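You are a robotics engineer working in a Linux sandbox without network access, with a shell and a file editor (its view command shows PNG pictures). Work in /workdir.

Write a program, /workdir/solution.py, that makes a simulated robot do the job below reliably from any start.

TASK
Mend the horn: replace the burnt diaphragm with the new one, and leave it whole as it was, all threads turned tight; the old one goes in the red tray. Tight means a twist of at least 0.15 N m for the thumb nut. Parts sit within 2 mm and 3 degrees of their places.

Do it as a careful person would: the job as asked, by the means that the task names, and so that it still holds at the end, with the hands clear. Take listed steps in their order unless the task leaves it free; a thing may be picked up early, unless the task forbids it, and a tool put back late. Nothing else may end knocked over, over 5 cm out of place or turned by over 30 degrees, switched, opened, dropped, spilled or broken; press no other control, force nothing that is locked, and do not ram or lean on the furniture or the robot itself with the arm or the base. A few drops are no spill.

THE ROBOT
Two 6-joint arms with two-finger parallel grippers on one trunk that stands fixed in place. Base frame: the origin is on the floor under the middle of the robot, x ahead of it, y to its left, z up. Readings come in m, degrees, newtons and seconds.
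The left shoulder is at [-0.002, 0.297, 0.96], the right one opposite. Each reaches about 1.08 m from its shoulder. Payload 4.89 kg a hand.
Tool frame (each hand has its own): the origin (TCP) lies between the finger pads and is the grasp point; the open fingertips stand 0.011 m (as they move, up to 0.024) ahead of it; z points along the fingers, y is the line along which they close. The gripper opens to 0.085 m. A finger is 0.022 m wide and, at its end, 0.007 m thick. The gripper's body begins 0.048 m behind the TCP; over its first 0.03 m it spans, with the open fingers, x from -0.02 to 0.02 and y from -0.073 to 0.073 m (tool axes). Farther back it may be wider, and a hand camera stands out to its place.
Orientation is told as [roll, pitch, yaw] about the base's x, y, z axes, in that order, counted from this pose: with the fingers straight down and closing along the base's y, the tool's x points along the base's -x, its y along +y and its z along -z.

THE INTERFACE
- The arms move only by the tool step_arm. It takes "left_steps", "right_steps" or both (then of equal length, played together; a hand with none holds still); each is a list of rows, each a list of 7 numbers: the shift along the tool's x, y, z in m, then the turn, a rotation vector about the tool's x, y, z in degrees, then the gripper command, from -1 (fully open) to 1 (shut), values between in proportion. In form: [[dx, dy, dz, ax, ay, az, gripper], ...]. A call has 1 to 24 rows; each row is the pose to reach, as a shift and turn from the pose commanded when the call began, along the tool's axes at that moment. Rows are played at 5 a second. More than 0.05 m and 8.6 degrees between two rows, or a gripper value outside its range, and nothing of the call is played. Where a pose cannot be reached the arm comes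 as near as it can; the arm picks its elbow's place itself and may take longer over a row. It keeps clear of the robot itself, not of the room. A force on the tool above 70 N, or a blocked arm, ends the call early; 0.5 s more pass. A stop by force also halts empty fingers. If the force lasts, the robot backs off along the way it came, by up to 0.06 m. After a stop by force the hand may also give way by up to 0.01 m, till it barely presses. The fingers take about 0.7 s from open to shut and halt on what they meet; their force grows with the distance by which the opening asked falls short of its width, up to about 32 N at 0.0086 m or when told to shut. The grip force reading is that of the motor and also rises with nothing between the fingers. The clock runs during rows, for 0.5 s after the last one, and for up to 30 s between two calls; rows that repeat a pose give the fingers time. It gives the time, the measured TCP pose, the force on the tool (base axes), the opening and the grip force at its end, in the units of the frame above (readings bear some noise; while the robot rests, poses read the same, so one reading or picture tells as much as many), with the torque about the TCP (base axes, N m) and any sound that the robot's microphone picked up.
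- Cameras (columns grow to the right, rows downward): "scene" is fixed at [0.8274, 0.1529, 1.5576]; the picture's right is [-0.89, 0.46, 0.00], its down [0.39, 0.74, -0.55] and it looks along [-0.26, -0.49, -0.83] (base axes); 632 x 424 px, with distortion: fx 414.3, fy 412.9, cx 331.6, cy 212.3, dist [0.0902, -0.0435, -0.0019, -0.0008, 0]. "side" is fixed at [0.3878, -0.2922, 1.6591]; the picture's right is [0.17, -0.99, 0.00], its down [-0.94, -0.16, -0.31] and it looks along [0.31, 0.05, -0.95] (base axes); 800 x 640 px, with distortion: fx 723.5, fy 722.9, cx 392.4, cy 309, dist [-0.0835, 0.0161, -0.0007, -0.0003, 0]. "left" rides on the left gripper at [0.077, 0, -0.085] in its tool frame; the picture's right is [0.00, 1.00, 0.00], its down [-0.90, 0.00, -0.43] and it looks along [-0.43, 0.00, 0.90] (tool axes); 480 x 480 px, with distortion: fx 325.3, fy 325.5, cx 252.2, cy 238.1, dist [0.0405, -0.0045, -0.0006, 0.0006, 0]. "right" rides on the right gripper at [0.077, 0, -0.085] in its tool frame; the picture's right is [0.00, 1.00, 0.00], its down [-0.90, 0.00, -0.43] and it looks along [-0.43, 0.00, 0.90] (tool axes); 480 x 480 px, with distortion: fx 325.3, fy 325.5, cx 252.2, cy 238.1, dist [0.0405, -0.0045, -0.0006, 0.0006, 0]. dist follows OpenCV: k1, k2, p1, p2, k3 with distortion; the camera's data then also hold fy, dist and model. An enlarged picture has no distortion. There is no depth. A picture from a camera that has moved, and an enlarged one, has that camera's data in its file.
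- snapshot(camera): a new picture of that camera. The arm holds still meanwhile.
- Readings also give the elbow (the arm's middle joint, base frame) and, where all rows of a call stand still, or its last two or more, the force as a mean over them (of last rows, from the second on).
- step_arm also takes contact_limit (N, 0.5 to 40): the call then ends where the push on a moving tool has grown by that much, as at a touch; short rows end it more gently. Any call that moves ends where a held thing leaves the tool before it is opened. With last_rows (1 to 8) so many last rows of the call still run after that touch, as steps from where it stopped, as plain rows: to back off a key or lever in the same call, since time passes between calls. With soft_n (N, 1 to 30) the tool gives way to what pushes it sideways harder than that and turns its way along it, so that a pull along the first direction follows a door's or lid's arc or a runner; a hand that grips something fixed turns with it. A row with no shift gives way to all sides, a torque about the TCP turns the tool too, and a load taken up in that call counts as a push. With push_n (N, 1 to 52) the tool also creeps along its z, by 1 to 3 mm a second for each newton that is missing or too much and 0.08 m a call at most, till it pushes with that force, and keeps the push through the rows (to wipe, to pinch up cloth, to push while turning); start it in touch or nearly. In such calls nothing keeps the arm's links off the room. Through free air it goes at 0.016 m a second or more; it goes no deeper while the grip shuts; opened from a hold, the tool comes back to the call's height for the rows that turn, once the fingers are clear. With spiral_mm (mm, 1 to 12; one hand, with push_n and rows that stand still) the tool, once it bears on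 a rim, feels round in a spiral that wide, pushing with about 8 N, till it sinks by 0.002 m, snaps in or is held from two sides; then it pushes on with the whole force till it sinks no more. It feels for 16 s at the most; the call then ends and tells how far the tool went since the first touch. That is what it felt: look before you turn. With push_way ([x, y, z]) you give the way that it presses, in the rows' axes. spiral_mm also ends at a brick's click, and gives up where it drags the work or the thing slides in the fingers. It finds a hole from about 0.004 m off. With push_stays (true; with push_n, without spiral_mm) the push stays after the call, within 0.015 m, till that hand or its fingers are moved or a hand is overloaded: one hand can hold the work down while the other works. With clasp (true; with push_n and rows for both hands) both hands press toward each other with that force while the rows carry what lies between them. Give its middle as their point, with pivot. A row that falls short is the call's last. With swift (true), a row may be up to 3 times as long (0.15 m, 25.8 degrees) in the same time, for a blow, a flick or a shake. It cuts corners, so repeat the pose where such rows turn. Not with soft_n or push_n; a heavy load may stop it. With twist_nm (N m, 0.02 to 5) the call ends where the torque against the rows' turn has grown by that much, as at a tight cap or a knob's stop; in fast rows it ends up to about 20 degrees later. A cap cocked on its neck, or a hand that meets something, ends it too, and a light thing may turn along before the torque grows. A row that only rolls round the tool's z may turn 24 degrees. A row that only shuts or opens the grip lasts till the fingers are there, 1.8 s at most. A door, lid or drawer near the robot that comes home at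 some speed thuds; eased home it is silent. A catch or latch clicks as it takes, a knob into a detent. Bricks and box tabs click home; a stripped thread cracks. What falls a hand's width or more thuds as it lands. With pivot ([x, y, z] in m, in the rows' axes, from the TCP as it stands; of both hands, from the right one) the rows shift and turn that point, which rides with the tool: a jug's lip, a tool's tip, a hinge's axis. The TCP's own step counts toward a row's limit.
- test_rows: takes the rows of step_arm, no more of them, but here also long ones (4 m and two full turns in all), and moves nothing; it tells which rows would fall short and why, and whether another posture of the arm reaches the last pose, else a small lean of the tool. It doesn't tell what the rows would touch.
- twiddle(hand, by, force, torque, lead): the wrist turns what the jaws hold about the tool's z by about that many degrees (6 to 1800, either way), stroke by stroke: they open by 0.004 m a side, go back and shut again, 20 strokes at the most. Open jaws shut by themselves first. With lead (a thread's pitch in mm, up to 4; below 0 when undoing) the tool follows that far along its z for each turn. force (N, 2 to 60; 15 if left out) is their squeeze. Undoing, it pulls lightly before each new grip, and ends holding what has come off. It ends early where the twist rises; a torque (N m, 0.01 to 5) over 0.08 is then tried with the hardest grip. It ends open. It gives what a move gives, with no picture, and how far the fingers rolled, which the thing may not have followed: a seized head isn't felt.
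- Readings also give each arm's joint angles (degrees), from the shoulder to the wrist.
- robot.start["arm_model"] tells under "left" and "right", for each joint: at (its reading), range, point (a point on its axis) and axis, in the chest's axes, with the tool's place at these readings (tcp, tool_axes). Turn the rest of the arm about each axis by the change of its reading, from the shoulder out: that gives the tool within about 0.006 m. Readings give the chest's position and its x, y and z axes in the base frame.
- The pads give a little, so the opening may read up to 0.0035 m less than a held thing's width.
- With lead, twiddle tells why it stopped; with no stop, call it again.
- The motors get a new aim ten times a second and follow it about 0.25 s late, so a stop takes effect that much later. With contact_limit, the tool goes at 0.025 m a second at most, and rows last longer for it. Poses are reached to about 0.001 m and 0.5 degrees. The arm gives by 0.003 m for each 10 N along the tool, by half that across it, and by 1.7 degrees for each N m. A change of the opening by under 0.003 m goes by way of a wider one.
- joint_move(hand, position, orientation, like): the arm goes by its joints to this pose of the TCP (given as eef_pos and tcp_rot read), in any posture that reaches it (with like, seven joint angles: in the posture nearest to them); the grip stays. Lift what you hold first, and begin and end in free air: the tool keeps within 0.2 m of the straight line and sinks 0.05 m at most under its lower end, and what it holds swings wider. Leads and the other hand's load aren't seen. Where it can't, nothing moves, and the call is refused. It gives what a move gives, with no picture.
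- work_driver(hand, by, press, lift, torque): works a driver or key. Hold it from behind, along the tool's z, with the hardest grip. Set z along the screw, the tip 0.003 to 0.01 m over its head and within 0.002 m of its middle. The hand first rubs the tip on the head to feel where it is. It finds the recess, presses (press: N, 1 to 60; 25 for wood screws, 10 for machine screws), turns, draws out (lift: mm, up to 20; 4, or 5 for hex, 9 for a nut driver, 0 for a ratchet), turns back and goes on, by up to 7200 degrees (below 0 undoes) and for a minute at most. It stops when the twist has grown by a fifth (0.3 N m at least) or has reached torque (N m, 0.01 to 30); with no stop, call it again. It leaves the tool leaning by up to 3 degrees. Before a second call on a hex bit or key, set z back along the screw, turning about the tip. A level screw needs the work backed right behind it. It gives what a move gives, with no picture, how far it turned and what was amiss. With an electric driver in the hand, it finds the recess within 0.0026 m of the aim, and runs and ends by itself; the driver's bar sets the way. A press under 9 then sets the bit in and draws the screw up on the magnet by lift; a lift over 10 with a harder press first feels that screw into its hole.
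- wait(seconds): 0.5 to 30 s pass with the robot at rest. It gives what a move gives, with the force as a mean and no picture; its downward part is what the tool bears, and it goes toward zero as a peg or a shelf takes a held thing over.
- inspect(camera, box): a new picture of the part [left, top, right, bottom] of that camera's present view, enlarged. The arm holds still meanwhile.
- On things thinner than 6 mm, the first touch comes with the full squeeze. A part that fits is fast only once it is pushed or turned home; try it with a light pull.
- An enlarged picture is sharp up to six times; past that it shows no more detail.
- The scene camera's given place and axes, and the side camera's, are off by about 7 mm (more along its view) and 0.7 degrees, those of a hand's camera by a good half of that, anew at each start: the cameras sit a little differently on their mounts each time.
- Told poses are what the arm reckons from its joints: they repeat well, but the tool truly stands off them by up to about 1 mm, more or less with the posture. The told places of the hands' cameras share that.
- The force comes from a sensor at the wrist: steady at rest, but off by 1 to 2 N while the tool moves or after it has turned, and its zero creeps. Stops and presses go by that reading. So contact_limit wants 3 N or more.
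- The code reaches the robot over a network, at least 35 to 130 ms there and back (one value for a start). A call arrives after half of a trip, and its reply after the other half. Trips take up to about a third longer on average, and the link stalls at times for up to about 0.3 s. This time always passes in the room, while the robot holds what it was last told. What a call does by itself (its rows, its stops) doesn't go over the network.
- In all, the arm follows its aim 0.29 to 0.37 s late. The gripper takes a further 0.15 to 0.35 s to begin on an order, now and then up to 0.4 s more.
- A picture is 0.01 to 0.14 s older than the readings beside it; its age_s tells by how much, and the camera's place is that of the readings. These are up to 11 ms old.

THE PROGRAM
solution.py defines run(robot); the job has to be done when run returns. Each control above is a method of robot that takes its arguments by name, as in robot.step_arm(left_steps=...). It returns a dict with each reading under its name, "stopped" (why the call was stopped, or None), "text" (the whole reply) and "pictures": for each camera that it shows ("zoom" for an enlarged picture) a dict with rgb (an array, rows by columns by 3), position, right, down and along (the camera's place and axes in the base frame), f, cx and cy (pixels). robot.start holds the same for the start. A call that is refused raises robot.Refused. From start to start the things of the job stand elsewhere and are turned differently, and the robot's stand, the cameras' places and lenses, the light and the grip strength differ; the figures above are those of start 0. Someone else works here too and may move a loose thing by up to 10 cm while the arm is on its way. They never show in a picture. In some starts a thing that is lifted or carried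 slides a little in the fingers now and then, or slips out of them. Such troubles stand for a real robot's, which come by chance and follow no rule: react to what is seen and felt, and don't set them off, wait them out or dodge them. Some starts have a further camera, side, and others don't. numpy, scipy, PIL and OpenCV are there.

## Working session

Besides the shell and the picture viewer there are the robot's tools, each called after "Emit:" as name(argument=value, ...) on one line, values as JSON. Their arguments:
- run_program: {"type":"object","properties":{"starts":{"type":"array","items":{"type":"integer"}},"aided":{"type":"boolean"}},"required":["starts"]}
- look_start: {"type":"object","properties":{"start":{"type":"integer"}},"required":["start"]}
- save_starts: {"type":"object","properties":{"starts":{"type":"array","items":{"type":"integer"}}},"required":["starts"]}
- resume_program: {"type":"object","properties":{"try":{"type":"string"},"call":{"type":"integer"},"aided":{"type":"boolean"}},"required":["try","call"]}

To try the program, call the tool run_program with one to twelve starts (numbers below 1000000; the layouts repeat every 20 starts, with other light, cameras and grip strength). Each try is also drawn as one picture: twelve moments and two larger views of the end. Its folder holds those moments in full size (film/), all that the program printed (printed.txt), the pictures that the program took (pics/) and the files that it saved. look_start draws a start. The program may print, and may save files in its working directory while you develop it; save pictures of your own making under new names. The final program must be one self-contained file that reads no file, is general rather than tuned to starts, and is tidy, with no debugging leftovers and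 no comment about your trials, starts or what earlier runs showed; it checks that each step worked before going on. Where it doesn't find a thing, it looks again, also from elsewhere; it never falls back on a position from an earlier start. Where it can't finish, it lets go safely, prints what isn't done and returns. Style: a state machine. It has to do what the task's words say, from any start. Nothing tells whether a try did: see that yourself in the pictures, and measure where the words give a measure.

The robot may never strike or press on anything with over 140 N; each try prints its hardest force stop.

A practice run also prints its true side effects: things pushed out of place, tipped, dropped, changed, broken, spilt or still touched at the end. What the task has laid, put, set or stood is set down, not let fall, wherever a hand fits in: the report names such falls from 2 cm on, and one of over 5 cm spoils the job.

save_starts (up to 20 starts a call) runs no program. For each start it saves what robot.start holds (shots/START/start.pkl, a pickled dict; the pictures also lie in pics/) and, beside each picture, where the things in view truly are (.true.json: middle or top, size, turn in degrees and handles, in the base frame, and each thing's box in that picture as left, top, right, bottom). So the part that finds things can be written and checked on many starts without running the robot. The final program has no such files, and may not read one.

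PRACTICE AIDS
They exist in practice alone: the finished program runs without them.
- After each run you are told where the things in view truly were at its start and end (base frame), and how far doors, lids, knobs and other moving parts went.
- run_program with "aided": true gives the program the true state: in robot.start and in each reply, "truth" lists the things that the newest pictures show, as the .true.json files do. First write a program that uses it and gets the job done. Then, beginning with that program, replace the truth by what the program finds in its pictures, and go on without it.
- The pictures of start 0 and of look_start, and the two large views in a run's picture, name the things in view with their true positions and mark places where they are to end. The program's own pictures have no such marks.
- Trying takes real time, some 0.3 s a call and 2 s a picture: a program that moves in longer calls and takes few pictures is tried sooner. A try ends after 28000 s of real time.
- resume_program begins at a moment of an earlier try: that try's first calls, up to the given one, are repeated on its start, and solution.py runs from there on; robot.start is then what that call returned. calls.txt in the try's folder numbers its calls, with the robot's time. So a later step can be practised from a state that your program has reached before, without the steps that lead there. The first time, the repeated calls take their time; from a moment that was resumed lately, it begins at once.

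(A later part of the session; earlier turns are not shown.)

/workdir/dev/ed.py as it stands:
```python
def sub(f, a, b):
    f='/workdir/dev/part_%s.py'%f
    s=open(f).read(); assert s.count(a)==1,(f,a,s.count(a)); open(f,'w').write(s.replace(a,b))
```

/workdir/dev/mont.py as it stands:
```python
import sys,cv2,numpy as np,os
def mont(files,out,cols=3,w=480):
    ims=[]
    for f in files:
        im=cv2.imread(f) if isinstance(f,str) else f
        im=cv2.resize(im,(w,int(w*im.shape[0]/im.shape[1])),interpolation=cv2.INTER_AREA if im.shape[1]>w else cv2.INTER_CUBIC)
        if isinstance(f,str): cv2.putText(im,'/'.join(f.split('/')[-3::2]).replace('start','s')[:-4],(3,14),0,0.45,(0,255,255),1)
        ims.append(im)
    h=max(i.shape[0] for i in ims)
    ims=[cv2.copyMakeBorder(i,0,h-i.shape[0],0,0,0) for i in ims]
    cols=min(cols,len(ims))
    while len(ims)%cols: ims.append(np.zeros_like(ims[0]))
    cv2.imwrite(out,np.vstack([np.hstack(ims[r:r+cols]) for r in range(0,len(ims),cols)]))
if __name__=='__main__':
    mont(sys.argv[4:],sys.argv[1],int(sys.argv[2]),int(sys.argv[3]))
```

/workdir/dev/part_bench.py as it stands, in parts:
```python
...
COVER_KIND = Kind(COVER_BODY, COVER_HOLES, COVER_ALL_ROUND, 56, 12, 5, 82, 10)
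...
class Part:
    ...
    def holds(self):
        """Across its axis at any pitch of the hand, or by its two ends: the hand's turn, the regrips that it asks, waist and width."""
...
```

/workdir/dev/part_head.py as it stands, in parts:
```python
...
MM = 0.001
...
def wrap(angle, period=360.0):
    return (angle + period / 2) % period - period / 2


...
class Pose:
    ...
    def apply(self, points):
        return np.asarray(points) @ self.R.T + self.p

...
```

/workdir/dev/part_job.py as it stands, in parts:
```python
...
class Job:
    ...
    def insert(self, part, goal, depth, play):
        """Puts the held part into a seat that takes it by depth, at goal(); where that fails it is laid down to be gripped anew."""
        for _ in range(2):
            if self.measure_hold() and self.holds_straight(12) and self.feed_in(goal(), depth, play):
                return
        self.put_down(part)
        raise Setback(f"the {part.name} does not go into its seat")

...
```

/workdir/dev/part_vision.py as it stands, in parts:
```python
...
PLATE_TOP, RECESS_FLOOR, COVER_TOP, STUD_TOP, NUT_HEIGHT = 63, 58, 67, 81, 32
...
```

Emit:
run_program(starts=[60,61,62,63,64,66,68,74], aided=true)

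```text
start 60: the program ran to its end; ended at 825 s after 417 calls; force stops 0; side effects: none; picture: runs/025_start60/film.png
truly, at the start (base frame, m): horn driver middle [0.688, -0.218, 0.76], turned -73.0 degrees; new diaphragm middle [0.744, -0.06, 0.729], turned 29.0 degrees; back cover middle [0.688, -0.218, 0.794], turned -73.0 degrees; thumb nut middle [0.676, -0.178, 0.803], turned -73.0 degrees; thumb nut middle [0.7, -0.258, 0.803], turned -73.0 degrees; tray top [0.658, -0.492, 0.724], turned -64.0 degrees; electric cross screwdriver middle [0.717, 0.214, 0.879], turned 0.0 degrees; way bar (green end pushed in: it drives in; red: o middle [0.717, 0.209, 0.828], slid to 0.005 (shut -0.005, open 0.005); cross screwdriver middle [0.801, 0.215, 0.821], turned 0.0 degrees; electric cross screwdriver shaft middle [0.717, 0.215, 0.775], turned to 0.0 degrees (shut 0.0, open 360.0); tool block middle [0.76, 0.215, 0.755], turned 0.0 degrees; red tray middle [0.658, -0.492, 0.732], turned -64.0 degrees; woofer screw middle [0.575, 0.309, 0.742], turned -90.0 degrees; dome tweeter middle [0.658, 0.312, 0.734], turned -90.0 degrees; screw block middle [0.575, 0.36, 0.73], turned -90.0 degrees; square woofer middle [0.79, 0.372, 0.753], turned -85.0 degrees
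truly, at the end (base frame, m): horn driver middle [0.688, -0.218, 0.76], turned -73.0 degrees; new diaphragm middle [0.688, -0.218, 0.787], turned -64.0 degrees; back cover middle [0.689, -0.217, 0.794], turned -73.0 degrees; thumb nut middle [0.676, -0.178, 0.803], turned -91.0 degrees; thumb nut middle [0.7, -0.258, 0.803], turned -29.0 degrees; burnt diaphragm middle [0.658, -0.492, 0.733], turned 4.0 degrees; tray top [0.658, -0.492, 0.724], turned -64.0 degrees; leaflet middle [0.964, -0.227, 0.853], turned -100.0 degrees; red tray middle [0.658, -0.492, 0.732], turned -64.0 degrees; bass port middle [0.58, 0.482, 0.746], turned -90.0 degrees
truly, parts that move: way bar (green end pushed in: it drives in; red: o slides from -5 (shut) to 5 (open) mm: 5 at the start, 5 to 5 on the way, 5 at the end; electric cross screwdriver shaft turns from 0 (shut) to 360 (open) degrees: 0 at the start, 0 to 0 on the way, 0 at the end
While trying to set the second nut aside: CHAOS
While trying to set the cover aside: CHAOS
While trying to put the burnt diaphragm in the tray: stopped in row 10 (right hand): the held thing left the t
While trying to put the burnt diaphragm in the tray: CHAOS
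While trying to put the burnt diaphragm in the tray: the fingers missed the burnt diaphragm
While trying to start the first nut: CHAOS
The horn is mended.

start 61: the program ran to its end; ended at 837 s after 434 calls; force stops 0; side effects: none; picture: runs/025_start61/film.png
truly, at the start (base frame, m): horn driver middle [0.82, -0.279, 0.76], turned -109.0 degrees; new diaphragm middle [0.685, -0.032, 0.729], turned -143.0 degrees; back cover middle [0.82, -0.279, 0.794], turned -109.0 degrees; thumb nut middle [0.833, -0.239, 0.803], turned -109.0 degrees; thumb nut middle [0.806, -0.319, 0.803], turned -109.0 degrees; tray top [0.855, -0.476, 0.724], turned -77.0 degrees; electric cross screwdriver middle [0.767, 0.214, 0.879], turned 0.0 degrees; way bar (green end pushed in: it drives in; red: o middle [0.767, 0.209, 0.828], slid to 0.005 (shut -0.005, open 0.005); electric cross screwdriver shaft middle [0.767, 0.215, 0.775], turned to 0.0 degrees (shut 0.0, open 360.0); woofer screw middle [0.625, 0.309, 0.742], turned -90.0 degrees; cross screwdriver middle [0.851, 0.215, 0.821], turned 0.0 degrees; woofer screw middle [0.625, 0.343, 0.742], turned -90.0 degrees; tool block middle [0.81, 0.215, 0.755], turned 0.0 degrees; dome tweeter middle [0.708, 0.312, 0.734], turned -90.0 degrees; screw block middle [0.625, 0.36, 0.73], turned -90.0 degrees; woofer screw middle [0.625, 0.377, 0.742], turned -90.0 degrees
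truly, at the end (base frame, m): horn driver middle [0.82, -0.279, 0.76], turned -109.0 degrees; new diaphragm middle [0.82, -0.279, 0.787], turned -89.0 degrees; back cover middle [0.82, -0.279, 0.794], turned -109.0 degrees; thumb nut middle [0.834, -0.239, 0.803], turned -126.0 degrees; thumb nut middle [0.806, -0.319, 0.803], turned 17.0 degrees; burnt diaphragm middle [0.855, -0.476, 0.733], turned 176.0 degrees; tray top [0.855, -0.476, 0.724], turned -77.0 degrees; leaflet middle [1.057, -0.258, 0.853], turned -88.0 degrees; red tray middle [0.855, -0.476, 0.732], turned -77.0 degrees
truly, parts that move: way bar (green end pushed in: it drives in; red: o slides from -5 (shut) to 5 (open) mm: 5 at the start, 5 to 5 on the way, 5 at the end; electric cross screwdriver shaft turns from 0 (shut) to 360 (open) degrees: 0 at the start, 0 to 0 on the way, 0 at the end
While trying to set the first nut aside: CHAOS
While trying to set the first nut aside: stopped in row 5 (right hand): the held thing left the tool; the comm
While trying to seat the cover: CHAOS
While trying to start the first nut: stopped in row 2 (right hand): the held thing left the tool; the commande
While trying to start the second nut: CHAOS
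The horn is mended.

start 62: the program ran to its end; ended at 874 s after 464 calls; force stops 0; side effects: none; picture: runs/025_start62/film.png
truly, at the start (base frame, m): horn driver middle [0.626, 0.324, 0.76], turned -93.0 degrees; new diaphragm middle [0.884, 0.356, 0.729], turned -54.0 degrees; back cover middle [0.626, 0.324, 0.794], turned -93.0 degrees; thumb nut middle [0.628, 0.366, 0.803], turned -93.0 degrees; thumb nut middle [0.624, 0.282, 0.803], turned -93.0 degrees; tray top [0.832, 0.22, 0.724], turned -28.0 degrees; electric cross screwdriver middle [0.391, 0.694, 0.879], turned 45.0 degrees; way bar (green end pushed in: it drives in; red: o middle [0.394, 0.69, 0.828], slid to 0.005 (shut -0.005, open 0.005); cross screwdriver middle [0.45, 0.754, 0.821], turned 45.0 degrees; electric cross screwdriver shaft middle [0.391, 0.694, 0.775], turned to 0.0 degrees (shut 0.0, open 360.0); tool block middle [0.421, 0.725, 0.755], turned 45.0 degrees; dome tweeter middle [0.28, 0.721, 0.734], turned -45.0 degrees; screw block middle [0.187, 0.697, 0.73], turned -45.0 degrees; dome midrange middle [0.227, 0.788, 0.739], turned -45.0 degrees
truly, at the end (base frame, m): horn driver middle [0.626, 0.324, 0.76], turned -93.0 degrees; new diaphragm middle [0.626, 0.324, 0.787], turned 77.0 degrees; back cover middle [0.626, 0.323, 0.794], turned -93.0 degrees; thumb nut middle [0.628, 0.366, 0.803], turned -2.0 degrees; thumb nut middle [0.624, 0.282, 0.803], turned -116.0 degrees; burnt diaphragm middle [0.832, 0.22, 0.733], turned 173.0 degrees; tray top [0.832, 0.22, 0.724], turned -28.0 degrees; sanding disc middle [0.605, -0.662, 0.94], turned to 0.0 degrees (shut 0.0, open 360.0); red tray middle [0.832, 0.22, 0.732], turned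 -28.0 degrees; leaflet middle [0.952, 0.507, 0.853], turned -45.0 degrees; sander switch middle [0.548, -0.657, 0.815], turned to -12.0 degrees (shut -12.0, open 12.0)
truly, parts that move: way bar (green end pushed in: it drives in; red: o slides from -5 (shut) to 5 (open) mm: 5 at the start, 5 to 5 on the way, 5 at the end; electric cross screwdriver shaft turns from 0 (shut) to 360 (open) degrees: 0 at the start, 0 to 0 on the way, 0 at the end; sanding disc turns from 0 (shut) to 360 (open) degrees: 0 at the start, 0 to 0 on the way, 0 at the end; sander switch turns from -12 (shut) to 12 (open) degrees: -12 at the start, -12 to -12 on the way, -12 at the end
While trying to set the second nut aside: CHAOS
While trying to put the burnt diaphragm in the tray: CHAOS
While trying to seat the new diaphragm: CHAOS
While trying to start the second nut: CHAOS
While trying to start the second nut: CHAOS
The horn is mended.

start 63: the program ran to its end; ended at 545 s after 252 calls; force stops 0; side effects: none; picture: runs/025_start63/film.png
truly, at the start (base frame, m): horn driver middle [0.719, -0.129, 0.76], turned -77.0 degrees; new diaphragm middle [0.806, 0.022, 0.729], turned 49.0 degrees; back cover middle [0.719, -0.129, 0.794], turned -77.0 degrees; thumb nut middle [0.71, -0.088, 0.803], turned -77.0 degrees; thumb nut middle [0.729, -0.17, 0.803], turned -77.0 degrees; tray top [0.705, -0.427, 0.724], turned -75.0 degrees; electric cross screwdriver middle [0.717, 0.264, 0.879], turned 0.0 degrees; way bar (green end pushed in: it drives in; red: o middle [0.717, 0.259, 0.828], slid to 0.005 (shut -0.005, open 0.005); electric cross screwdriver shaft middle [0.717, 0.265, 0.775], turned to 0.0 degrees (shut 0.0, open 360.0); cross screwdriver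 middle [0.801, 0.265, 0.821], turned 0.0 degrees; woofer screw middle [0.575, 0.359, 0.742], turned -90.0 degrees; tool block middle [0.76, 0.265, 0.755], turned 0.0 degrees; woofer screw middle [0.575, 0.393, 0.742], turned -90.0 degrees; dome tweeter middle [0.658, 0.362, 0.734], turned -90.0 degrees; red tray middle [0.705, -0.427, 0.732], turned -75.0 degrees; screw block middle [0.575, 0.41, 0.73], turned -90.0 degrees
truly, at the end (base frame, m): horn driver middle [0.719, -0.129, 0.76], turned -76.0 degrees; new diaphragm middle [0.719, -0.129, 0.787], turned -46.0 degrees; back cover middle [0.73, -0.137, 0.807], turned -65.0 degrees; thumb nut middle [0.567, -0.08, 0.736], turned -107.0 degrees; thumb nut middle [0.672, -0.285, 0.736], turned 123.0 degrees; burnt diaphragm middle [0.704, -0.429, 0.733], turned -21.0 degrees; tray top [0.705, -0.427, 0.724], turned -75.0 degrees; electric cross screwdriver middle [0.717, 0.264, 0.879], turned 0.0 degrees; way bar (green end pushed in: it drives in; red: o middle [0.717, 0.259, 0.828], slid to 0.005 (shut -0.005, open 0.005); cross screwdriver middle [0.801, 0.265, 0.821], turned 0.0 degrees; electric cross screwdriver shaft middle [0.717, 0.265, 0.775], turned to 0.0 degrees (shut 0.0, open 360.0); tool block middle [0.76, 0.265, 0.755], turned 0.0 degrees; woofer screw middle [0.575, 0.393, 0.742], turned -90.0 degrees; woofer screw middle [0.575, 0.461, 0.742], turned -90.0 degrees; woofer screw middle [0.575, 0.359, 0.742], turned -90.0 degrees
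truly, parts that move: way bar (green end pushed in: it drives in; red: o slides from -5 (shut) to 5 (open) mm: 5 at the start, 5 to 5 on the way, 5 at the end; electric cross screwdriver shaft turns from 0 (shut) to 360 (open) degrees: 0 at the start, 0 to 0 on the way, 0 at the end
While trying to set the second nut aside: CHAOS
While trying to set the second nut aside: CHAOS
While trying to set the cover aside: CHAOS
While trying to seat the cover: CHAOS
While trying to seat the cover: the hand cannot get at the back cover
While trying to seat the cover: the hand cannot get at the back cover
While trying to seat the cover: the hand cannot get at the back cover
While trying to seat the cover: the hand cannot get at the back cover
While trying to seat the cover: the hand cannot get at the back cover
While trying to seat the cover: the hand cannot get at the back cover
While trying to seat the cover: the hand cannot get at the back cover
Not done: seat the cover; start the first nut; tighten the first nut; start the second nut; tighten the second

start 64: the program ran to its end; ended at 744 s after 332 calls; force stops 0; side effects: none; picture: runs/025_start64/film.png
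truly, at the start (base frame, m): horn driver middle [0.518, 0.393, 0.76], turned -8.0 degrees; new diaphragm middle [0.571, 0.633, 0.729], turned 100.0 degrees; back cover middle [0.518, 0.393, 0.794], turned -8.0 degrees; thumb nut middle [0.477, 0.399, 0.803], turned -8.0 degrees; thumb nut middle [0.56, 0.387, 0.803], turned -8.0 degrees; tray top [0.694, 0.205, 0.724], turned -55.0 degrees; electric cross screwdriver middle [0.25, 0.694, 0.879], turned 45.0 degrees; cross screwdriver middle [0.308, 0.754, 0.821], turned 45.0 degrees; way bar (green end pushed in: it drives in; red: o middle [0.253, 0.69, 0.828], slid to 0.005 (shut -0.005, open 0.005); electric cross screwdriver shaft middle [0.249, 0.694, 0.775], turned to 0.0 degrees (shut 0.0, open 360.0); tool block middle [0.279, 0.725, 0.755], turned 45.0 degrees; red tray middle [0.694, 0.205, 0.732], turned -55.0 degrees
truly, at the end (base frame, m): horn driver middle [0.518, 0.393, 0.76], turned -8.0 degrees; new diaphragm middle [0.571, 0.633, 0.729], turned 100.0 degrees; back cover middle [0.52, 0.462, 0.77], turned 22.0 degrees; thumb nut middle [0.693, 0.47, 0.736], turned -91.0 degrees; thumb nut middle [0.519, 0.233, 0.736], turned 179.0 degrees; burnt diaphragm middle [0.518, 0.392, 0.787], turned -9.0 degrees; tray top [0.694, 0.205, 0.724], turned -55.0 degrees; sanding disc middle [0.464, -0.662, 0.94], turned to 0.0 degrees (shut 0.0, open 360.0); red tray middle [0.694, 0.205, 0.732], turned -55.0 degrees; rough maple brace middle [0.509, -0.41, 0.765], turned -127.0 degrees; leaflet middle [0.907, 0.528, 0.853], turned -46.0 degrees; disc sander middle [0.421, -0.742, 0.885], turned -135.0 degrees
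truly, parts that move: way bar (green end pushed in: it drives in; red: o slides from -5 (shut) to 5 (open) mm: 5 at the start, 5 to 5 on the way, 5 at the end; electric cross screwdriver shaft turns from 0 (shut) to 360 (open) degrees: 0 at the start, 0 to 0 on the way, 0 at the end; sanding disc turns from 0 (shut) to 360 (open) degrees: 0 at the start, 0 to 0 on the way, 0 at the end
While trying to set the second nut aside: CHAOS
While trying to set the second nut aside: CHAOS
While trying to set the cover aside: CHAOS
While trying to set the cover aside: stopped in row 3 (left hand): the held thing left the tool; the commanded
While trying to set the cover aside: CHAOS
While trying to set the cover aside: the hand cannot get at the back cover
While trying to set the cover aside: the hand cannot get at the back cover
While trying to set the cover aside: the hand cannot get at the back cover
While trying to set the cover aside: the hand cannot get at the back cover
While trying to set the cover aside: the hand cannot get at the back cover
Not done: set the cover aside; lift the burnt diaphragm; put the burnt diaphragm in the tray; seat the new dia

start 66: the program ran to its end; ended at 913 s after 461 calls; force stops 0; side effects: none; picture: runs/025_start66/film.png
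truly, at the start (base frame, m): horn driver middle [0.664, -0.297, 0.76], turned -92.0 degrees; new diaphragm middle [0.686, -0.07, 0.729], turned 82.0 degrees; back cover middle [0.664, -0.297, 0.794], turned -92.0 degrees; thumb nut middle [0.666, -0.255, 0.803], turned -92.0 degrees; thumb nut middle [0.662, -0.339, 0.803], turned -92.0 degrees; tray top [0.753, -0.47, 0.724], turned -69.0 degrees; electric cross screwdriver middle [0.667, 0.214, 0.879], turned 0.0 degrees; way bar (green end pushed in: it drives in; red: o middle [0.667, 0.209, 0.828], slid to 0.005 (shut -0.005, open 0.005); cross screwdriver middle [0.751, 0.215, 0.821], turned 0.0 degrees; electric cross screwdriver shaft middle [0.667, 0.215, 0.775], turned to 0.0 degrees (shut 0.0, open 360.0); tool block middle [0.71, 0.215, 0.755], turned 0.0 degrees; woofer screw middle [0.525, 0.309, 0.742], turned -90.0 degrees; dome tweeter middle [0.608, 0.312, 0.734], turned -90.0 degrees; red tray middle [0.753, -0.47, 0.732], turned -69.0 degrees
truly, at the end (base frame, m): horn driver middle [0.664, -0.297, 0.76], turned -92.0 degrees; new diaphragm middle [0.664, -0.297, 0.787], turned -79.0 degrees; back cover middle [0.665, -0.297, 0.794], turned -92.0 degrees; thumb nut middle [0.666, -0.255, 0.803], turned -20.0 degrees; thumb nut middle [0.662, -0.339, 0.803], turned -112.0 degrees; burnt diaphragm middle [0.752, -0.469, 0.733], turned 165.0 degrees; tray top [0.753, -0.47, 0.724], turned -69.0 degrees; red tray middle [0.753, -0.47, 0.732], turned -69.0 degrees; leaflet middle [0.984, -0.337, 0.853], turned -85.0 degrees; bass port middle [0.53, 0.482, 0.746], turned -90.0 degrees; electric cross screwdriver middle [0.667, 0.214, 0.879], turned 0.0 degrees; bass port middle [0.53, 0.55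, 0.746], turned -90.0 degrees; woofer screw middle [0.525, 0.309, 0.742], turned -90.0 degrees; screw block middle [0.525, 0.36, 0.73], turned -90.0 degrees
truly, parts that move: way bar (green end pushed in: it drives in; red: o slides from -5 (shut) to 5 (open) mm: 5 at the start, 5 to 5 on the way, 5 at the end; electric cross screwdriver shaft turns from 0 (shut) to 360 (open) degrees: 0 at the start, 0 to 0 on the way, 0 at the end
While trying to set the cover aside: CHAOS
While trying to seat the new diaphragm: CHAOS
While trying to seat the new diaphragm: CHAOS
While trying to seat the new diaphragm: CHAOS
While trying to seat the cover: CHAOS
The horn is mended.

start 68: the program ran to its end; ended at 924 s after 483 calls; force stops 0; side effects: hd nut1 was dropped, not set down; hd nut0 was dropped, not set down; hd cover was dropped, not set down; picture: runs/025_start68/film.png
truly, at the start (base frame, m): horn driver middle [0.681, -0.314, 0.76], turned -76.0 degrees; new diaphragm middle [0.785, -0.149, 0.729], turned 6.0 degrees; back cover middle [0.681, -0.314, 0.794], turned -76.0 degrees; thumb nut middle [0.671, -0.273, 0.803], turned -76.0 degrees; thumb nut middle [0.691, -0.355, 0.803], turned -76.0 degrees; tray top [0.703, -0.538, 0.724], turned -76.0 degrees; electric cross screwdriver middle [0.717, 0.164, 0.879], turned 0.0 degrees; cross screwdriver middle [0.801, 0.165, 0.821], turned 0.0 degrees; electric cross screwdriver shaft middle [0.717, 0.165, 0.775], turned to 0.0 degrees (shut 0.0, open 360.0); tool block middle [0.76, 0.165, 0.755], turned 0.0 degrees; woofer screw middle [0.575, 0.259, 0.742], turned -90.0 degrees; red tray middle [0.703, -0.538, 0.732], turned -76.0 degrees; dome tweeter middle [0.658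, 0.262, 0.734], turned -90.0 degrees
truly, at the end (base frame, m): horn driver middle [0.681, -0.314, 0.76], turned -76.0 degrees; new diaphragm middle [0.68, -0.315, 0.787], turned -97.0 degrees; back cover middle [0.681, -0.315, 0.794], turned -76.0 degrees; thumb nut middle [0.67, -0.273, 0.803], turned -46.0 degrees; thumb nut middle [0.691, -0.355, 0.803], turned 90.0 degrees; burnt diaphragm middle [0.703, -0.539, 0.733], turned -22.0 degrees; tray top [0.703, -0.538, 0.724], turned -76.0 degrees; red tray middle [0.703, -0.538, 0.732], turned -76.0 degrees; leaflet middle [1.014, -0.28, 0.853], turned -91.0 degrees; bass port middle [0.58, 0.432, 0.746], turned -90.0 degrees; bass port middle [0.58, 0.5, 0.746], turned -90.0 degrees
truly, parts that move: electric cross screwdriver shaft turns from 0 (shut) to 360 (open) degrees: 0 at the start, 0 to 0 on the way, 0 at the end; way bar (green end pushed in: it drives in; red: o slides from -5 (shut) to 5 (open) mm: 5 at the start, 5 to 5 on the way, 5 at the end
While trying to set the first nut aside: CHAOS
While trying to set the second nut aside: CHAOS
While trying to set the cover aside: CHAOS
While trying to set the cover aside: CHAOS
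While trying to seat the new diaphragm: CHAOS
The horn is mended.

start 74: the program ran to its end; ended at 1008 s after 512 calls; force stops 0; side effects: none; picture: runs/025_start74/film.png
truly, at the start (base frame, m): horn driver middle [0.76, -0.156, 0.76], turned -139.0 degrees; new diaphragm middle [0.889, 0.074, 0.729], turned 53.0 degrees; back cover middle [0.76, -0.156, 0.794], turned -139.0 degrees; thumb nut middle [0.792, -0.129, 0.803], turned -139.0 degrees; thumb nut middle [0.729, -0.184, 0.803], turned -139.0 degrees; tray top [0.72, -0.381, 0.724], turned -114.0 degrees; electric cross screwdriver middle [0.817, 0.264, 0.879], turned 0.0 degrees; way bar (green end pushed in: it drives in; red: o middle [0.817, 0.259, 0.828], slid to 0.005 (shut -0.005, open 0.005); electric cross screwdriver shaft middle [0.817, 0.264, 0.775], turned to 0.0 degrees (shut 0.0, open 360.0); cross screwdriver middle [0.901, 0.265, 0.821], turned 0.0 degrees; woofer screw middle [0.675, 0.359, 0.742], turned -90.0 degrees; red tray middle [0.72, -0.381, 0.732], turned -114.0 degrees; woofer screw middle [0.675, 0.393, 0.742], turned -90.0 degrees; tool block middle [0.86, 0.265, 0.755], turned 0.0 degrees; dome tweeter middle [0.758, 0.362, 0.734], turned -90.0 degrees; woofer screw middle [0.675, 0.427, 0.742], turned -90.0 degrees
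truly, at the end (base frame, m): horn driver middle [0.76, -0.156, 0.76], turned -139.0 degrees; new diaphragm middle [0.76, -0.157, 0.787], turned 73.0 degrees; back cover middle [0.76, -0.155, 0.794], turned -139.0 degrees; thumb nut middle [0.792, -0.129, 0.803], turned -165.0 degrees; thumb nut middle [0.728, -0.183, 0.803], turned -80.0 degrees; burnt diaphragm middle [0.719, -0.381, 0.733], turned 48.0 degrees; tray top [0.72, -0.38, 0.724], turned -114.0 degrees; red tray middle [0.72, -0.38, 0.732], turned -114.0 degrees; leaflet middle [1.134, -0.186, 0.853], turned -82.0 degrees; electric cross screwdriver middle [0.817, 0.264, 0.879], turned 0.0 degrees
truly, parts that move: way bar (green end pushed in: it drives in; red: o slides from -5 (shut) to 5 (open) mm: 5 at the start, 5 to 5 on the way, 5 at the end; electric cross screwdriver shaft turns from 0 (shut) to 360 (open) degrees: 0 at the start, 0 to 0 on the way, 0 at the end
While trying to put the burnt diaphragm in the tray: stopped in row 1 (right hand): the held thing left the to
While trying to put the burnt diaphragm in the tray: CHAOS
While trying to put the burnt diaphragm in the tray: CHAOS
While trying to put the burnt diaphragm in the tray: CHAOS
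While trying to put the burnt diaphragm in the tray: CHAOS
While trying to start the second nut: the fingers missed the thumb nut 2
The horn is mended.
```

```bash
cd /workdir; grep -E "LOCATE|CHAOS|LOST|While|MET|measure back" runs/025_start63/log.txt | tail -22 | cut -c1-260; echo; grep -E "LOCATE|CHAOS|LOST|While|MET|grip back|measure back" runs/025_start64/log.txt | tail -24 | cut -c1-260; ls runs/025_start63 | grep loc_ | tail -4; ls runs/025_start64 | grep loc_.*jpg
```

```text
   CHAOS drop of back cover at (687.1 54.1 781.7|-0.0 0.0 y27.8)
While trying to set the cover aside: CHAOS
   LOST back cover at (687.3 54.0 781.9|-0.0 0.1 y27.8) 0.00 
   LOCATE back cover at [686.  51. 740.] 0.03 -> middle [685.2  52.2 729.9] tilt 1 dir -97 match 0.00 #11 TRUE [([0.687, 0.055, 0.731], 0, 27.0)]
   measure back cover (686.7 54.2 719.9|-0.0 -0.0 y27.7) 0.97 #20
   CHAOS drop of back cover at (725.3 -146.5 879.7|0.0 0.0 y-60.0)
While trying to seat the cover: CHAOS
   LOST back cover at (732.7 -182.9 880.3|0.2 0.0 y-75.9) 0.00 
   LOCATE back cover at [ 719. -130.  805.] 0.06 -> middle [ 726.7 -141.1  788.9] tilt 168 dir -119 match 0.00 #21 TRUE [([0.73, -0.137, 0.807], 11, -65.0)]
While trying to seat the cover: the hand cannot get at the back cover
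   LOCATE back cover at [ 719. -130.  805.] 0.06 -> middle [ 726.7 -141.1  788.9] tilt 168 dir -119 match 0.00 #22 TRUE [([0.73, -0.137, 0.807], 11, -65.0)]
While trying to seat the cover: the hand cannot get at the back cover
   LOCATE back cover at [ 719. -130.  805.] 0.06 -> middle [ 726.7 -140.8  788.9] tilt 169 dir -120 match 0.00 #23 TRUE [([0.73, -0.137, 0.807], 11, -65.0)]
While trying to seat the cover: the hand cannot get at the back cover
   LOCATE back cover at [ 719. -130.  805.] 0.06 -> middle [ 726.7 -140.8  788.9] tilt 169 dir -120 match 0.00 #24 TRUE [([0.73, -0.137, 0.807], 11, -65.0)]
While trying to seat the cover: the hand cannot get at the back cover
   LOCATE back cover at [ 719. -130.  805.] 0.06 -> middle [ 727.5 -140.1  789.2] tilt 170 dir -124 match 0.00 #25 TRUE [([0.73, -0.137, 0.807], 11, -65.0)]
While trying to seat the cover: the hand cannot get at the back cover
   LOCATE back cover at [ 719. -130.  805.] 0.06 -> middle [ 727.  -140.6  788.9] tilt 170 dir -124 match 0.00 #26 TRUE [([0.73, -0.137, 0.807], 11, -65.0)]
While trying to seat the cover: the hand cannot get at the back cover
   LOCATE back cover at [ 719. -130.  805.] 0.06 -> middle [ 726.7 -140.8  788.9] tilt 169 dir -120 match 0.00 #27 TRUE [([0.73, -0.137, 0.807], 11, -65.0)]
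While trying to seat the cover: the hand cannot get at the back cover

   LOCATE back cover at [518. 393. 805.] 0.06 -> middle [520.  460.1 769.4] tilt 62 dir 87 match 0.00 #17 TRUE [([0.52, 0.462, 0.77], 62, 22.0)]
   LOCATE back cover at [524. 454. 740.] 0.03 -> middle [520.2 460.8 770.3] tilt 61 dir 88 match 0.00 #18 TRUE [([0.52, 0.462, 0.77], 62, 22.0)]
   LOCATE back cover at [518. 393. 805.] 0.06 -> middle [520.  461.1 768.4] tilt 62 dir 87 match 0.00 #19 TRUE [([0.52, 0.462, 0.77], 62, 22.0)]
   LOCATE back cover at [524. 454. 740.] 0.03 -> middle [519.8 460.7 770.3] tilt 61 dir 88 match 0.00 #20 TRUE [([0.52, 0.462, 0.77], 62, 22.0)]
While trying to set the cover aside: the hand cannot get at the back cover
   LOCATE back cover at [518. 393. 805.] 0.06 -> middle [519.5 460.6 771.4] tilt 61 dir 89 match 0.00 #21 TRUE [([0.52, 0.462, 0.77], 62, 22.0)]
   LOCATE back cover at [523. 454. 740.] 0.03 -> middle [520.  460.6 770.3] tilt 61 dir 88 match 0.00 #22 TRUE [([0.52, 0.462, 0.77], 62, 22.0)]
   LOCATE back cover at [518. 393. 805.] 0.06 -> middle [518.  460.6 771.4] tilt 61 dir 89 match 0.00 #23 TRUE [([0.52, 0.462, 0.77], 62, 22.0)]
   LOCATE back cover at [524. 454. 740.] 0.03 -> middle [520.3 460.5 770.3] tilt 61 dir 88 match 0.00 #24 TRUE [([0.52, 0.462, 0.77], 62, 22.0)]
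   LOCATE back cover at [593. 393. 740.] 0.05 -> middle [532.1 449.4 710.4] tilt 135 dir 65 match 0.00 #25 TRUE [([0.52, 0.462, 0.77], 62, 22.0)]
   LOCATE back cover at [541. 465. 740.] 0.05 -> middle [520.5 460.8 770.3] tilt 61 dir 88 match 0.00 #26 TRUE [([0.52, 0.462, 0.77], 62, 22.0)]
While trying to set the cover aside: the hand cannot get at the back cover
   LOCATE back cover at [518. 393. 805.] 0.06 -> middle [518.5 460.6 771.4] tilt 61 dir 89 match 0.00 #27 TRUE [([0.52, 0.462, 0.77], 62, 22.0)]
   LOCATE back cover at [524. 454. 740.] 0.03 -> middle [520.1 460.7 770.3] tilt 61 dir 88 match 0.00 #28 TRUE [([0.52, 0.462, 0.77], 62, 22.0)]
   LOCATE back cover at [518. 393. 805.] 0.06 -> middle [518.  460.1 772.4] tilt 61 dir 89 match 0.00 #29 TRUE [([0.52, 0.462, 0.77], 62, 22.0)]
   LOCATE back cover at [524. 454. 740.] 0.03 -> middle [519.8 460.6 770.3] tilt 61 dir 88 match 0.00 #30 TRUE [([0.52, 0.462, 0.77], 62, 22.0)]
While trying to set the cover aside: the hand cannot get at the back cover
   LOCATE back cover at [518. 393. 805.] 0.06 -> middle [519.5 460.6 771.4] tilt 61 dir 89 match 0.00 #31 TRUE [([0.52, 0.462, 0.77], 62, 22.0)]
   LOCATE back cover at [525. 456. 740.] 0.03 -> middle [520.1 460.5 770.3] tilt 61 dir 88 match 0.00 #32 TRUE [([0.52, 0.462, 0.77], 62, 22.0)]
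   LOCATE back cover at [518. 393. 805.] 0.06 -> middle [518.  460.1 772.4] tilt 61 dir 89 match 0.00 #33 TRUE [([0.52, 0.462, 0.77], 62, 22.0)]
   LOCATE back cover at [524. 455. 740.] 0.03 -> middle [519.8 461.  770.3] tilt 61 dir 88 match 0.00 #34 TRUE [([0.52, 0.462, 0.77], 62, 22.0)]
   LOCATE back cover at [593. 393. 740.] 0.05 -> middle [532.1 449.4 710.4] tilt 135 dir 65 match 0.00 #35 TRUE [([0.52, 0.462, 0.77], 62, 22.0)]
   LOCATE back cover at [541. 465. 740.] 0.05 -> middle [520.  460.3 771.3] tilt 61 dir 88 match 0.00 #36 TRUE [([0.52, 0.462, 0.77], 62, 22.0)]
While trying to set the cover aside: the hand cannot get at the back cover
loc_026.jpg
loc_026.pkl
loc_027.jpg
loc_027.pkl
loc_006.jpg
loc_008.jpg
loc_010.jpg
loc_012.jpg
loc_014.jpg
loc_015.jpg
loc_016.jpg
loc_017.jpg
loc_018.jpg
loc_019.jpg
loc_020.jpg
loc_021.jpg
loc_022.jpg
loc_023.jpg
loc_024.jpg
loc_025.jpg
loc_026.jpg
loc_027.jpg
loc_028.jpg
loc_029.jpg
loc_030.jpg
loc_031.jpg
loc_032.jpg
loc_033.jpg
loc_034.jpg
loc_035.jpg
loc_036.jpg
```

```bash
cd /workdir; python3 dev/mont.py pics/m.png 1 1440 runs/025_start63/loc_021.jpg runs/025_start64/loc_017.jpg runs/025_start64/loc_025.jpg; grep -E "CHAOS|LOST|While|grip back|measure back|lay back" runs/025_start64/log.txt | head -30 | cut -c1-200
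```

```text
   CHAOS drop of thumb nut 2 at (529.6 392.5 885.1|0.1 -0.1 y133.3)
While trying to set the second nut aside: CHAOS
   LOST thumb nut 2 at (560.5 388.9 888.2|0.2 -0.0 y109.6) 0.00 
   CHAOS drop of thumb nut 2 at (583.3 394.5 886.9|-0.0 0.0 y10.0)
While trying to set the second nut aside: CHAOS
   LOST thumb nut 2 at (671.8 395.7 896.9|0.1 -0.2 y9.3) 0.00 
   CHAOS drop of back cover at (518.0 393.2 880.3|0.0 0.0 y-7.9)
While trying to set the cover aside: CHAOS
   LOST back cover at (518.3 392.7 880.2|0.1 -0.3 y-8.3) 0.00 
   grip back cover (516.9 392.7 783.4|0.0 0.0 y-8.3) cost 0.60 (516.9 392.7 810.2|0.0 0.0 y6.7) in hand (0.0 0.0 26.8|0.0 0.0 y15.0) 56.00 
   measure back cover (517.3 393.5 783.1|-0.0 0.0 y-8.3) 0.83 #11
   grip back cover (517.3 393.5 783.1|-0.0 0.0 y-8.3) cost 0.61 (517.3 393.5 809.9|-0.0 0.0 y6.7) in hand (0.0 0.0 26.8|0.0 0.0 y15.0) 56.00 
While trying to set the cover aside: stopped in row 3 (left hand): the held thing left the tool; the commanded pose is now the measured one
   LOST back cover at (517.1 393.3 880.4|-0.3 -0.1 y6.6) 0.00 
   grip back cover (517.2 402.6 793.2|-10.0 -7.6 y-8.4) cost 15.97 (513.7 407.2 819.4|-10.0 -7.6 y-38.4) in hand (0.0 0.0 26.8|0.0 0.0 y-30.0) 56.00 
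   measure back cover (517.9 403.4 793.1|-10.8 -7.5 y6.3) 0.93 #13
   grip back cover (517.9 403.4 793.1|-10.8 -7.5 y6.3) cost 18.55 (514.4 408.4 819.2|-10.8 -7.5 y-23.7) in hand (0.0 -0.0 26.8|0.0 0.0 y-30.0) 56.00 
   CHAOS drop of back cover at (524.4 465.5 886.9|-7.2 -5.0 y-4.9)
While trying to set the cover aside: CHAOS
   LOST back cover at (534.3 523.1 893.1|-3.9 -2.5 y14.1) 0.00 
While trying to set the cover aside: the hand cannot get at the back cover
While trying to set the cover aside: the hand cannot get at the back cover
While trying to set the cover aside: the hand cannot get at the back cover
While trying to set the cover aside: the hand cannot get at the back cover
While trying to set the cover aside: the hand cannot get at the back cover
```

View /workdir/pics/m.png

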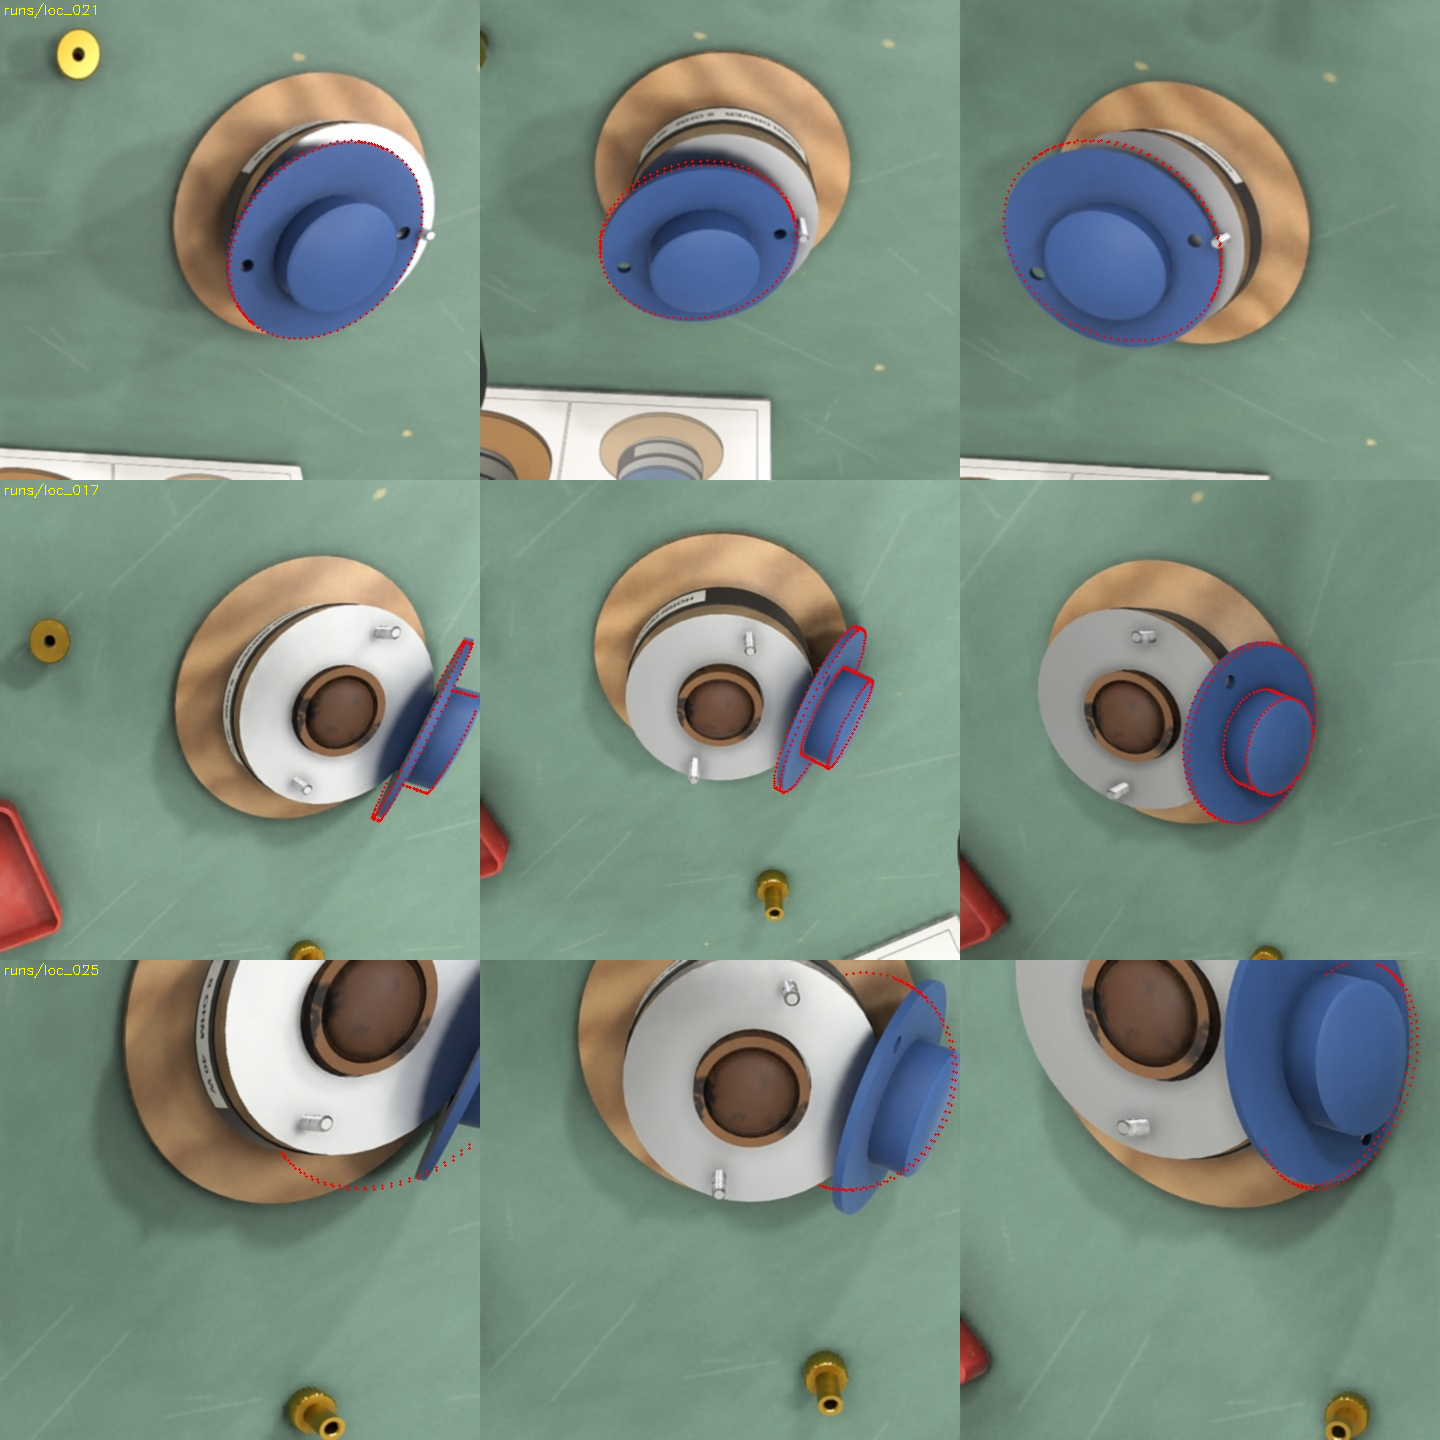

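```bash
cd /workdir; cat dev/t12.py; cat dev/t13.py; ls runs/*/loc_*.pkl | wc -l
```

```text
# acceptance measures for any_pose results (poses cached)
import sys,os; sys.path.insert(0,'dev')
from t8 import *
from multiprocessing import Pool
cv2.setNumThreads(1)
K={"thumb":(NUT_ALL_ROUND,polished_brass),"back":(COVER_ALL_ROUND,blue),"burnt":(DIAPHRAGM_ALL_ROUND,burnt),"new":(DIAPHRAGM_ALL_ROUND,steel)}
def one(f):
    d=pickle.load(open(f,"rb")); views=[loadview(v)[0] for v in d["views"]]; shape,col=K[d["part"].split()[0]]
    c=f.replace('loc_','cache_')
    if int(f[5:8])>=20: pose,m=Pose(*d["pose"]),d["match"]
    elif os.path.exists(c): p,R,m=pickle.load(open(c,'rb')); pose=Pose(p,R)
    else:
        m=0; pose=any_pose(views,shape,col,d["centre"],d["reach"],d.get("bench",0.72)); pickle.dump((pose.p,pose.R,m),open(c,'wb'))
    tr=min(d.get("truth") or [([9,9,9],0,0)],key=lambda t:np.linalg.norm(np.array(t[0])-pose.apply(shape.middle)))
    ok=np.linalg.norm(np.array(tr[0])-pose.apply(shape.middle))<0.006 or f[5:8]=='018'
    out=[]; import t8; t8.note=lambda *a,**k: out.append(a)
    r=borne_out(views,shape,col,pose)
    return (d["part"].split()[0],not ok,"%s %s %s t%3d %s g%.2f c%.2f"%(f[5:-4].replace("start","").replace("/loc",""),"T" if ok else "-",r,pose.tilt,*out[0][1:]))
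with Pool(2) as p:
    for r in sorted(p.map(one,sorted(glob.glob(sys.argv[1])))): print(r[0][:4],r[2])
# NO-GRIP rates near the horn
exec(open('/workdir/dev/t7.py').read().split("around = T")[0])
from multiprocessing import Pool
job.new.pose=None
def case(a):
    name,r,seed=a
    rng=np.random.default_rng(seed); ang=rng.uniform(0,360); d=rng.uniform(0,360)
    xy=job.horn.p+r*heading(ang)
    part={"nut":job.nuts[0],"dia":job.new,"cov":job.cover}[name[:3]]
    job.mounted={job.cover,job.nuts[1]} if part is job.nuts[0] else set()
    tilt={"up":0,"lie":75,"side":90,"down":180}[name[4:]]
    R=axes_along(np.sin(np.radians(tilt))*heading(d)+np.cos(np.radians(tilt))*UP)
    pose=Pose(xy,R)@Pose(-part.body.middle)
    pts=pose.apply(part.skin); allp=np.vstack([pts,pose.apply(part.body.points)])
    rad=np.linalg.norm((allp-job.horn.p)[:,:2],axis=1)
    if r<0.05: floor=np.where(rad<0.028,0.0834,np.where(rad<0.052,0.067,0)) if part is job.nuts[0] else np.where(rad<0.052,0.063,0)
    else:
        if rad.min()<0.052: return None
        floor=np.where(rad<0.078,0.006,0)
    pose=pose.raised((0.72+floor-allp[:,2]).max())
    g=job.easiest(part.grips(pose),job.obstacles(part))
    return -1 if g is None else g.cost
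with Pool(2) as p:
  for name,rs in (("nut up",(0.0,0.04,0.066,0.09)),("nut lie",(0.0,0.066,0.08,0.1)),("nut side",(0.0,0.07,0.09)),("nut down",(0.0,0.04,0.066,0.09)),("dia up",(0.0,0.02,0.077,0.102)),("dia down",(0.02,0.077,0.102)),("dia side",(0.07,0.09,0.11)),("cov up",(0.106,0.131))):
    for r in rs:
        v=[x for x in p.map(case,[(name,r,s) for s in range(16)]) if x is not None]
        print(name,r,"n",len(v),"none",sum(x<0 for x in v),np.round(sorted(x for x in v if x>=0)).astype(int))
187
```

```bash
cd /workdir; python3 - <<'E'
import sys; sys.path.insert(0,'dev')
from ed import sub
sub('vision','''    """The likeliest pose of a part that may lie any way up over a floor, from views of it from several sides."""''',
'''    """The likeliest pose of a part that may lie any way up, from views from several sides; floor(points) gives the heights under them."""''')
sub('vision','2.5 * step, 5 * step, step / 2, axes)','2.5 * step, 7 * step, step / 2, axes)')
sub('vision','''        sunk = floor - fine.apply(shape.points)[:, 2].min()
''','''        points = fine.apply(shape.points)
        sunk = np.max(floor(points) - points[:, 2])
''')
sub('job','centre, reach, self.bench)','centre, reach, self.floor_under)')
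sub('job','''    def other_parts(self, part):''','''    def floor_under(self, points):
        """The height of the bench, or of the open horn's top, under these points."""
        from_axis = np.linalg.norm((points - self.horn.p)[:, :2], axis=1) / MM
        return self.bench + np.select([from_axis < 26, from_axis < 48], [RECESS_FLOOR, PLATE_TOP], 0) * MM

    def other_parts(self, part):''')
sub('bench','''        """Ways to grip the part where it lies."""
        flat = self.kind is COVER_KIND
        spins = [spin + half for spin in (-30, -15, 0, 15, 30) for half in (0, 180)] if flat else range(0, 360, 15)
        for vector, regrips, waist, width in self.holds():
''','''        """Ways to grip the part where it lies; a grip that is to last keeps the fingers away from the cover's holes."""
        flat = self.kind is COVER_KIND
        for vector, regrips, waist, width in self.holds():
            spins = [spin for spin in range(0, 360, 15) if not flat or regrips or abs(wrap(spin, 180)) <= 30]
''')
E
cat dev/t8.py | head -40; sed -n 1,40p dev/t7.py
```

```text
# regression of hold / measure fits on stored views
import pickle, time, glob, sys, re
src = "".join(open(f"/workdir/dev/part_{n}.py").read() for n in ("head","vision","arm","bench"))
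exec(src)
def loadview(path):
    d = pickle.load(open(path,"rb")) if isinstance(path,str) else path
    v = View.__new__(View); v.rgb = cv2.imdecode(d["jpg"], 1).astype(np.float32)
    v.camera = v.told = Pose(*d["cam"]); v.focal, v.centre, v.dist = d["focal"], d["centre"], d["dist"]
    v.tool = d["tool"] and Pose(*d["tool"]); v.opening = d["opening"]
    v.blockers, v.lookalikes = ([(Pose(p, R), [Solid(*s) for s in ss]) for p, R, ss in d.get(k, [])] for k in ("blockers", "lookalikes"))
    return v, d
def fmt(a):
    R = a.R if a.R[2, 2] > 0 else a.R @ FINGERS_DOWN
    s = swing_to(R[:, 2])
    return "(%.1f %.1f %.1f|%.1f %.1f y%.1f)" % (*(a.p / MM), s[0], s[1], Pose(a.p, R).yaw)
cover = Part("c", COVER_KIND, blue, (36,60))
if __name__ == "__main__":
  tiles=[]
  for f in sorted(glob.glob("runs/01[78]_*/view_*.pkl")):
    v, d = loadview(f)
    if not d["what"].strip().startswith("hold back cover"): continue
    tool = v.tool; exp = Pose(*d["poses"][0])
    t=time.process_time()
    a, sa = cover.lay_over(v, exp, {0: (3, 0.4), 1: (1.2, 0.4)}, [1, 1, 0.2, 0, 0], tool.R)
    b, sb = cover.lay_over(v, exp, {0: (10, 0.6), 2: (8, 2), 4: (20, 4)}, [3, 1, 3, 0.3, 5], tool.R)
    print(f[5:], "old", fmt(tool.inverse()@exp), "tight", fmt(tool.inverse()@a), "%.2f"%sa, "free", fmt(tool.inverse()@b), "%.2f"%sb, "%.1fs"%(time.process_time()-t))
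    pose = b if sa<0.6 or sa<sb-0.08 else a
    im = v.rgb[..., ::-1].astype(np.uint8).copy()
    w = visible_points(v, COVER_HOLES+Shape(COVER_BODY.rims[-1:],COVER_BODY.solids), pose); w=w[w<len(COVER_HOLES.points)]
    px = v.project(pose.apply(COVER_HOLES.points[w])); c = px[px[:,1]<px[:,1].min()+60].mean(0).astype(int)
    big = cv2.resize(im[max(c[1]-40,0):c[1]+40, c[0]-40:c[0]+40], (240,240)); big=np.clip(big.astype(float)*1.8,0,255).astype(np.uint8)
    for u in px: cv2.circle(big, tuple(((u-c+40+0.5)*3).astype(int)), 1, (0,0,255), -1)
    tiles.append(big)
  tiles += [np.zeros_like(tiles[0])]*(-len(tiles)%6)
  cv2.imwrite("pics/m.png", np.vstack([np.hstack(tiles[i:i+6]) for i in range(0,len(tiles),6)]))
import pickle, time, json, glob, sys
src = "".join(open(f"/workdir/dev/part_{n}.py").read() for n in ("head","vision","arm","bench","job"))
exec(src)
def note(*a, **k): pass
class R:
    class Refused(Exception): pass
    start = pickle.load(open("/workdir/shots/0/start.pkl","rb"))
job = Job(R())
job.arm = job.arms[1]
job.horn = Pose([0.688,-0.218,0.72], turn_z(-73))
job.map = BenchMap(job.horn.p)
for cam in ("scene","side"):
    job.map.update(View(R.start["pictures"][cam]))
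job.tray = Pose([0.658,-0.492,0.72], turn_z(-64))
job.new.pose = Pose([0.744,-0.06,0.72])
def fmt(a):
    R = a.R if a.R[2, 2] > 0 else a.R @ FINGERS_DOWN
    s = swing_to(R[:, 2])
    return "(%.1f %.1f %.1f|%.1f %.1f y%.1f)" % (*(a.p / MM), s[0], s[1], Pose(a.p, R).yaw)
def T(name, f):
    t = time.process_time(); r = f(); print(name, "%.2fs" % (time.process_time()-t)); return r
around = T("obst", lambda: job.obstacles(job.new))
print(around.tree.n)
g = T("grip new", lambda: job.easiest(job.new.grips(job.new.pose), around)); print(g.cost, fmt(g.hand), g.width)
spots = T("spots", lambda: job.free_spots(job.nuts[0], 8)); print(np.round(spots,3))
def chain(part, pose):
    job.mounted.discard(part)
    part.pose = pose
    for k in range(5):
        job.held = None
        g = T(" grip", lambda: job.easiest(part.grips(part.pose), job.obstacles(part)))
        if g is None: print("  NO GRIP"); return
        part.in_hand = g.hand.inverse() @ part.pose; job.held = part; job.grip_width = g.width
        print("  grip cost %.0f" % g.cost, fmt(g.hand), "lean %.0f" % (180-g.hand.tilt), "w", g.width, "straight", job.holds_straight(5))
        if job.holds_straight(5): break
        p = T(" place", lambda: job.placing(part, job.free_spots(part, 8)))
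        if p is None: print("  NO PLACING"); break
        part.pose = p.hand @ part.in_hand
        print("  place cost %.0f" % p.cost, fmt(p.hand), "lean %.0f" % (180-p.hand.tilt), "tilt %.0f" % part.pose.tilt, np.round(part.pose.p,3))
    job.held = None
```

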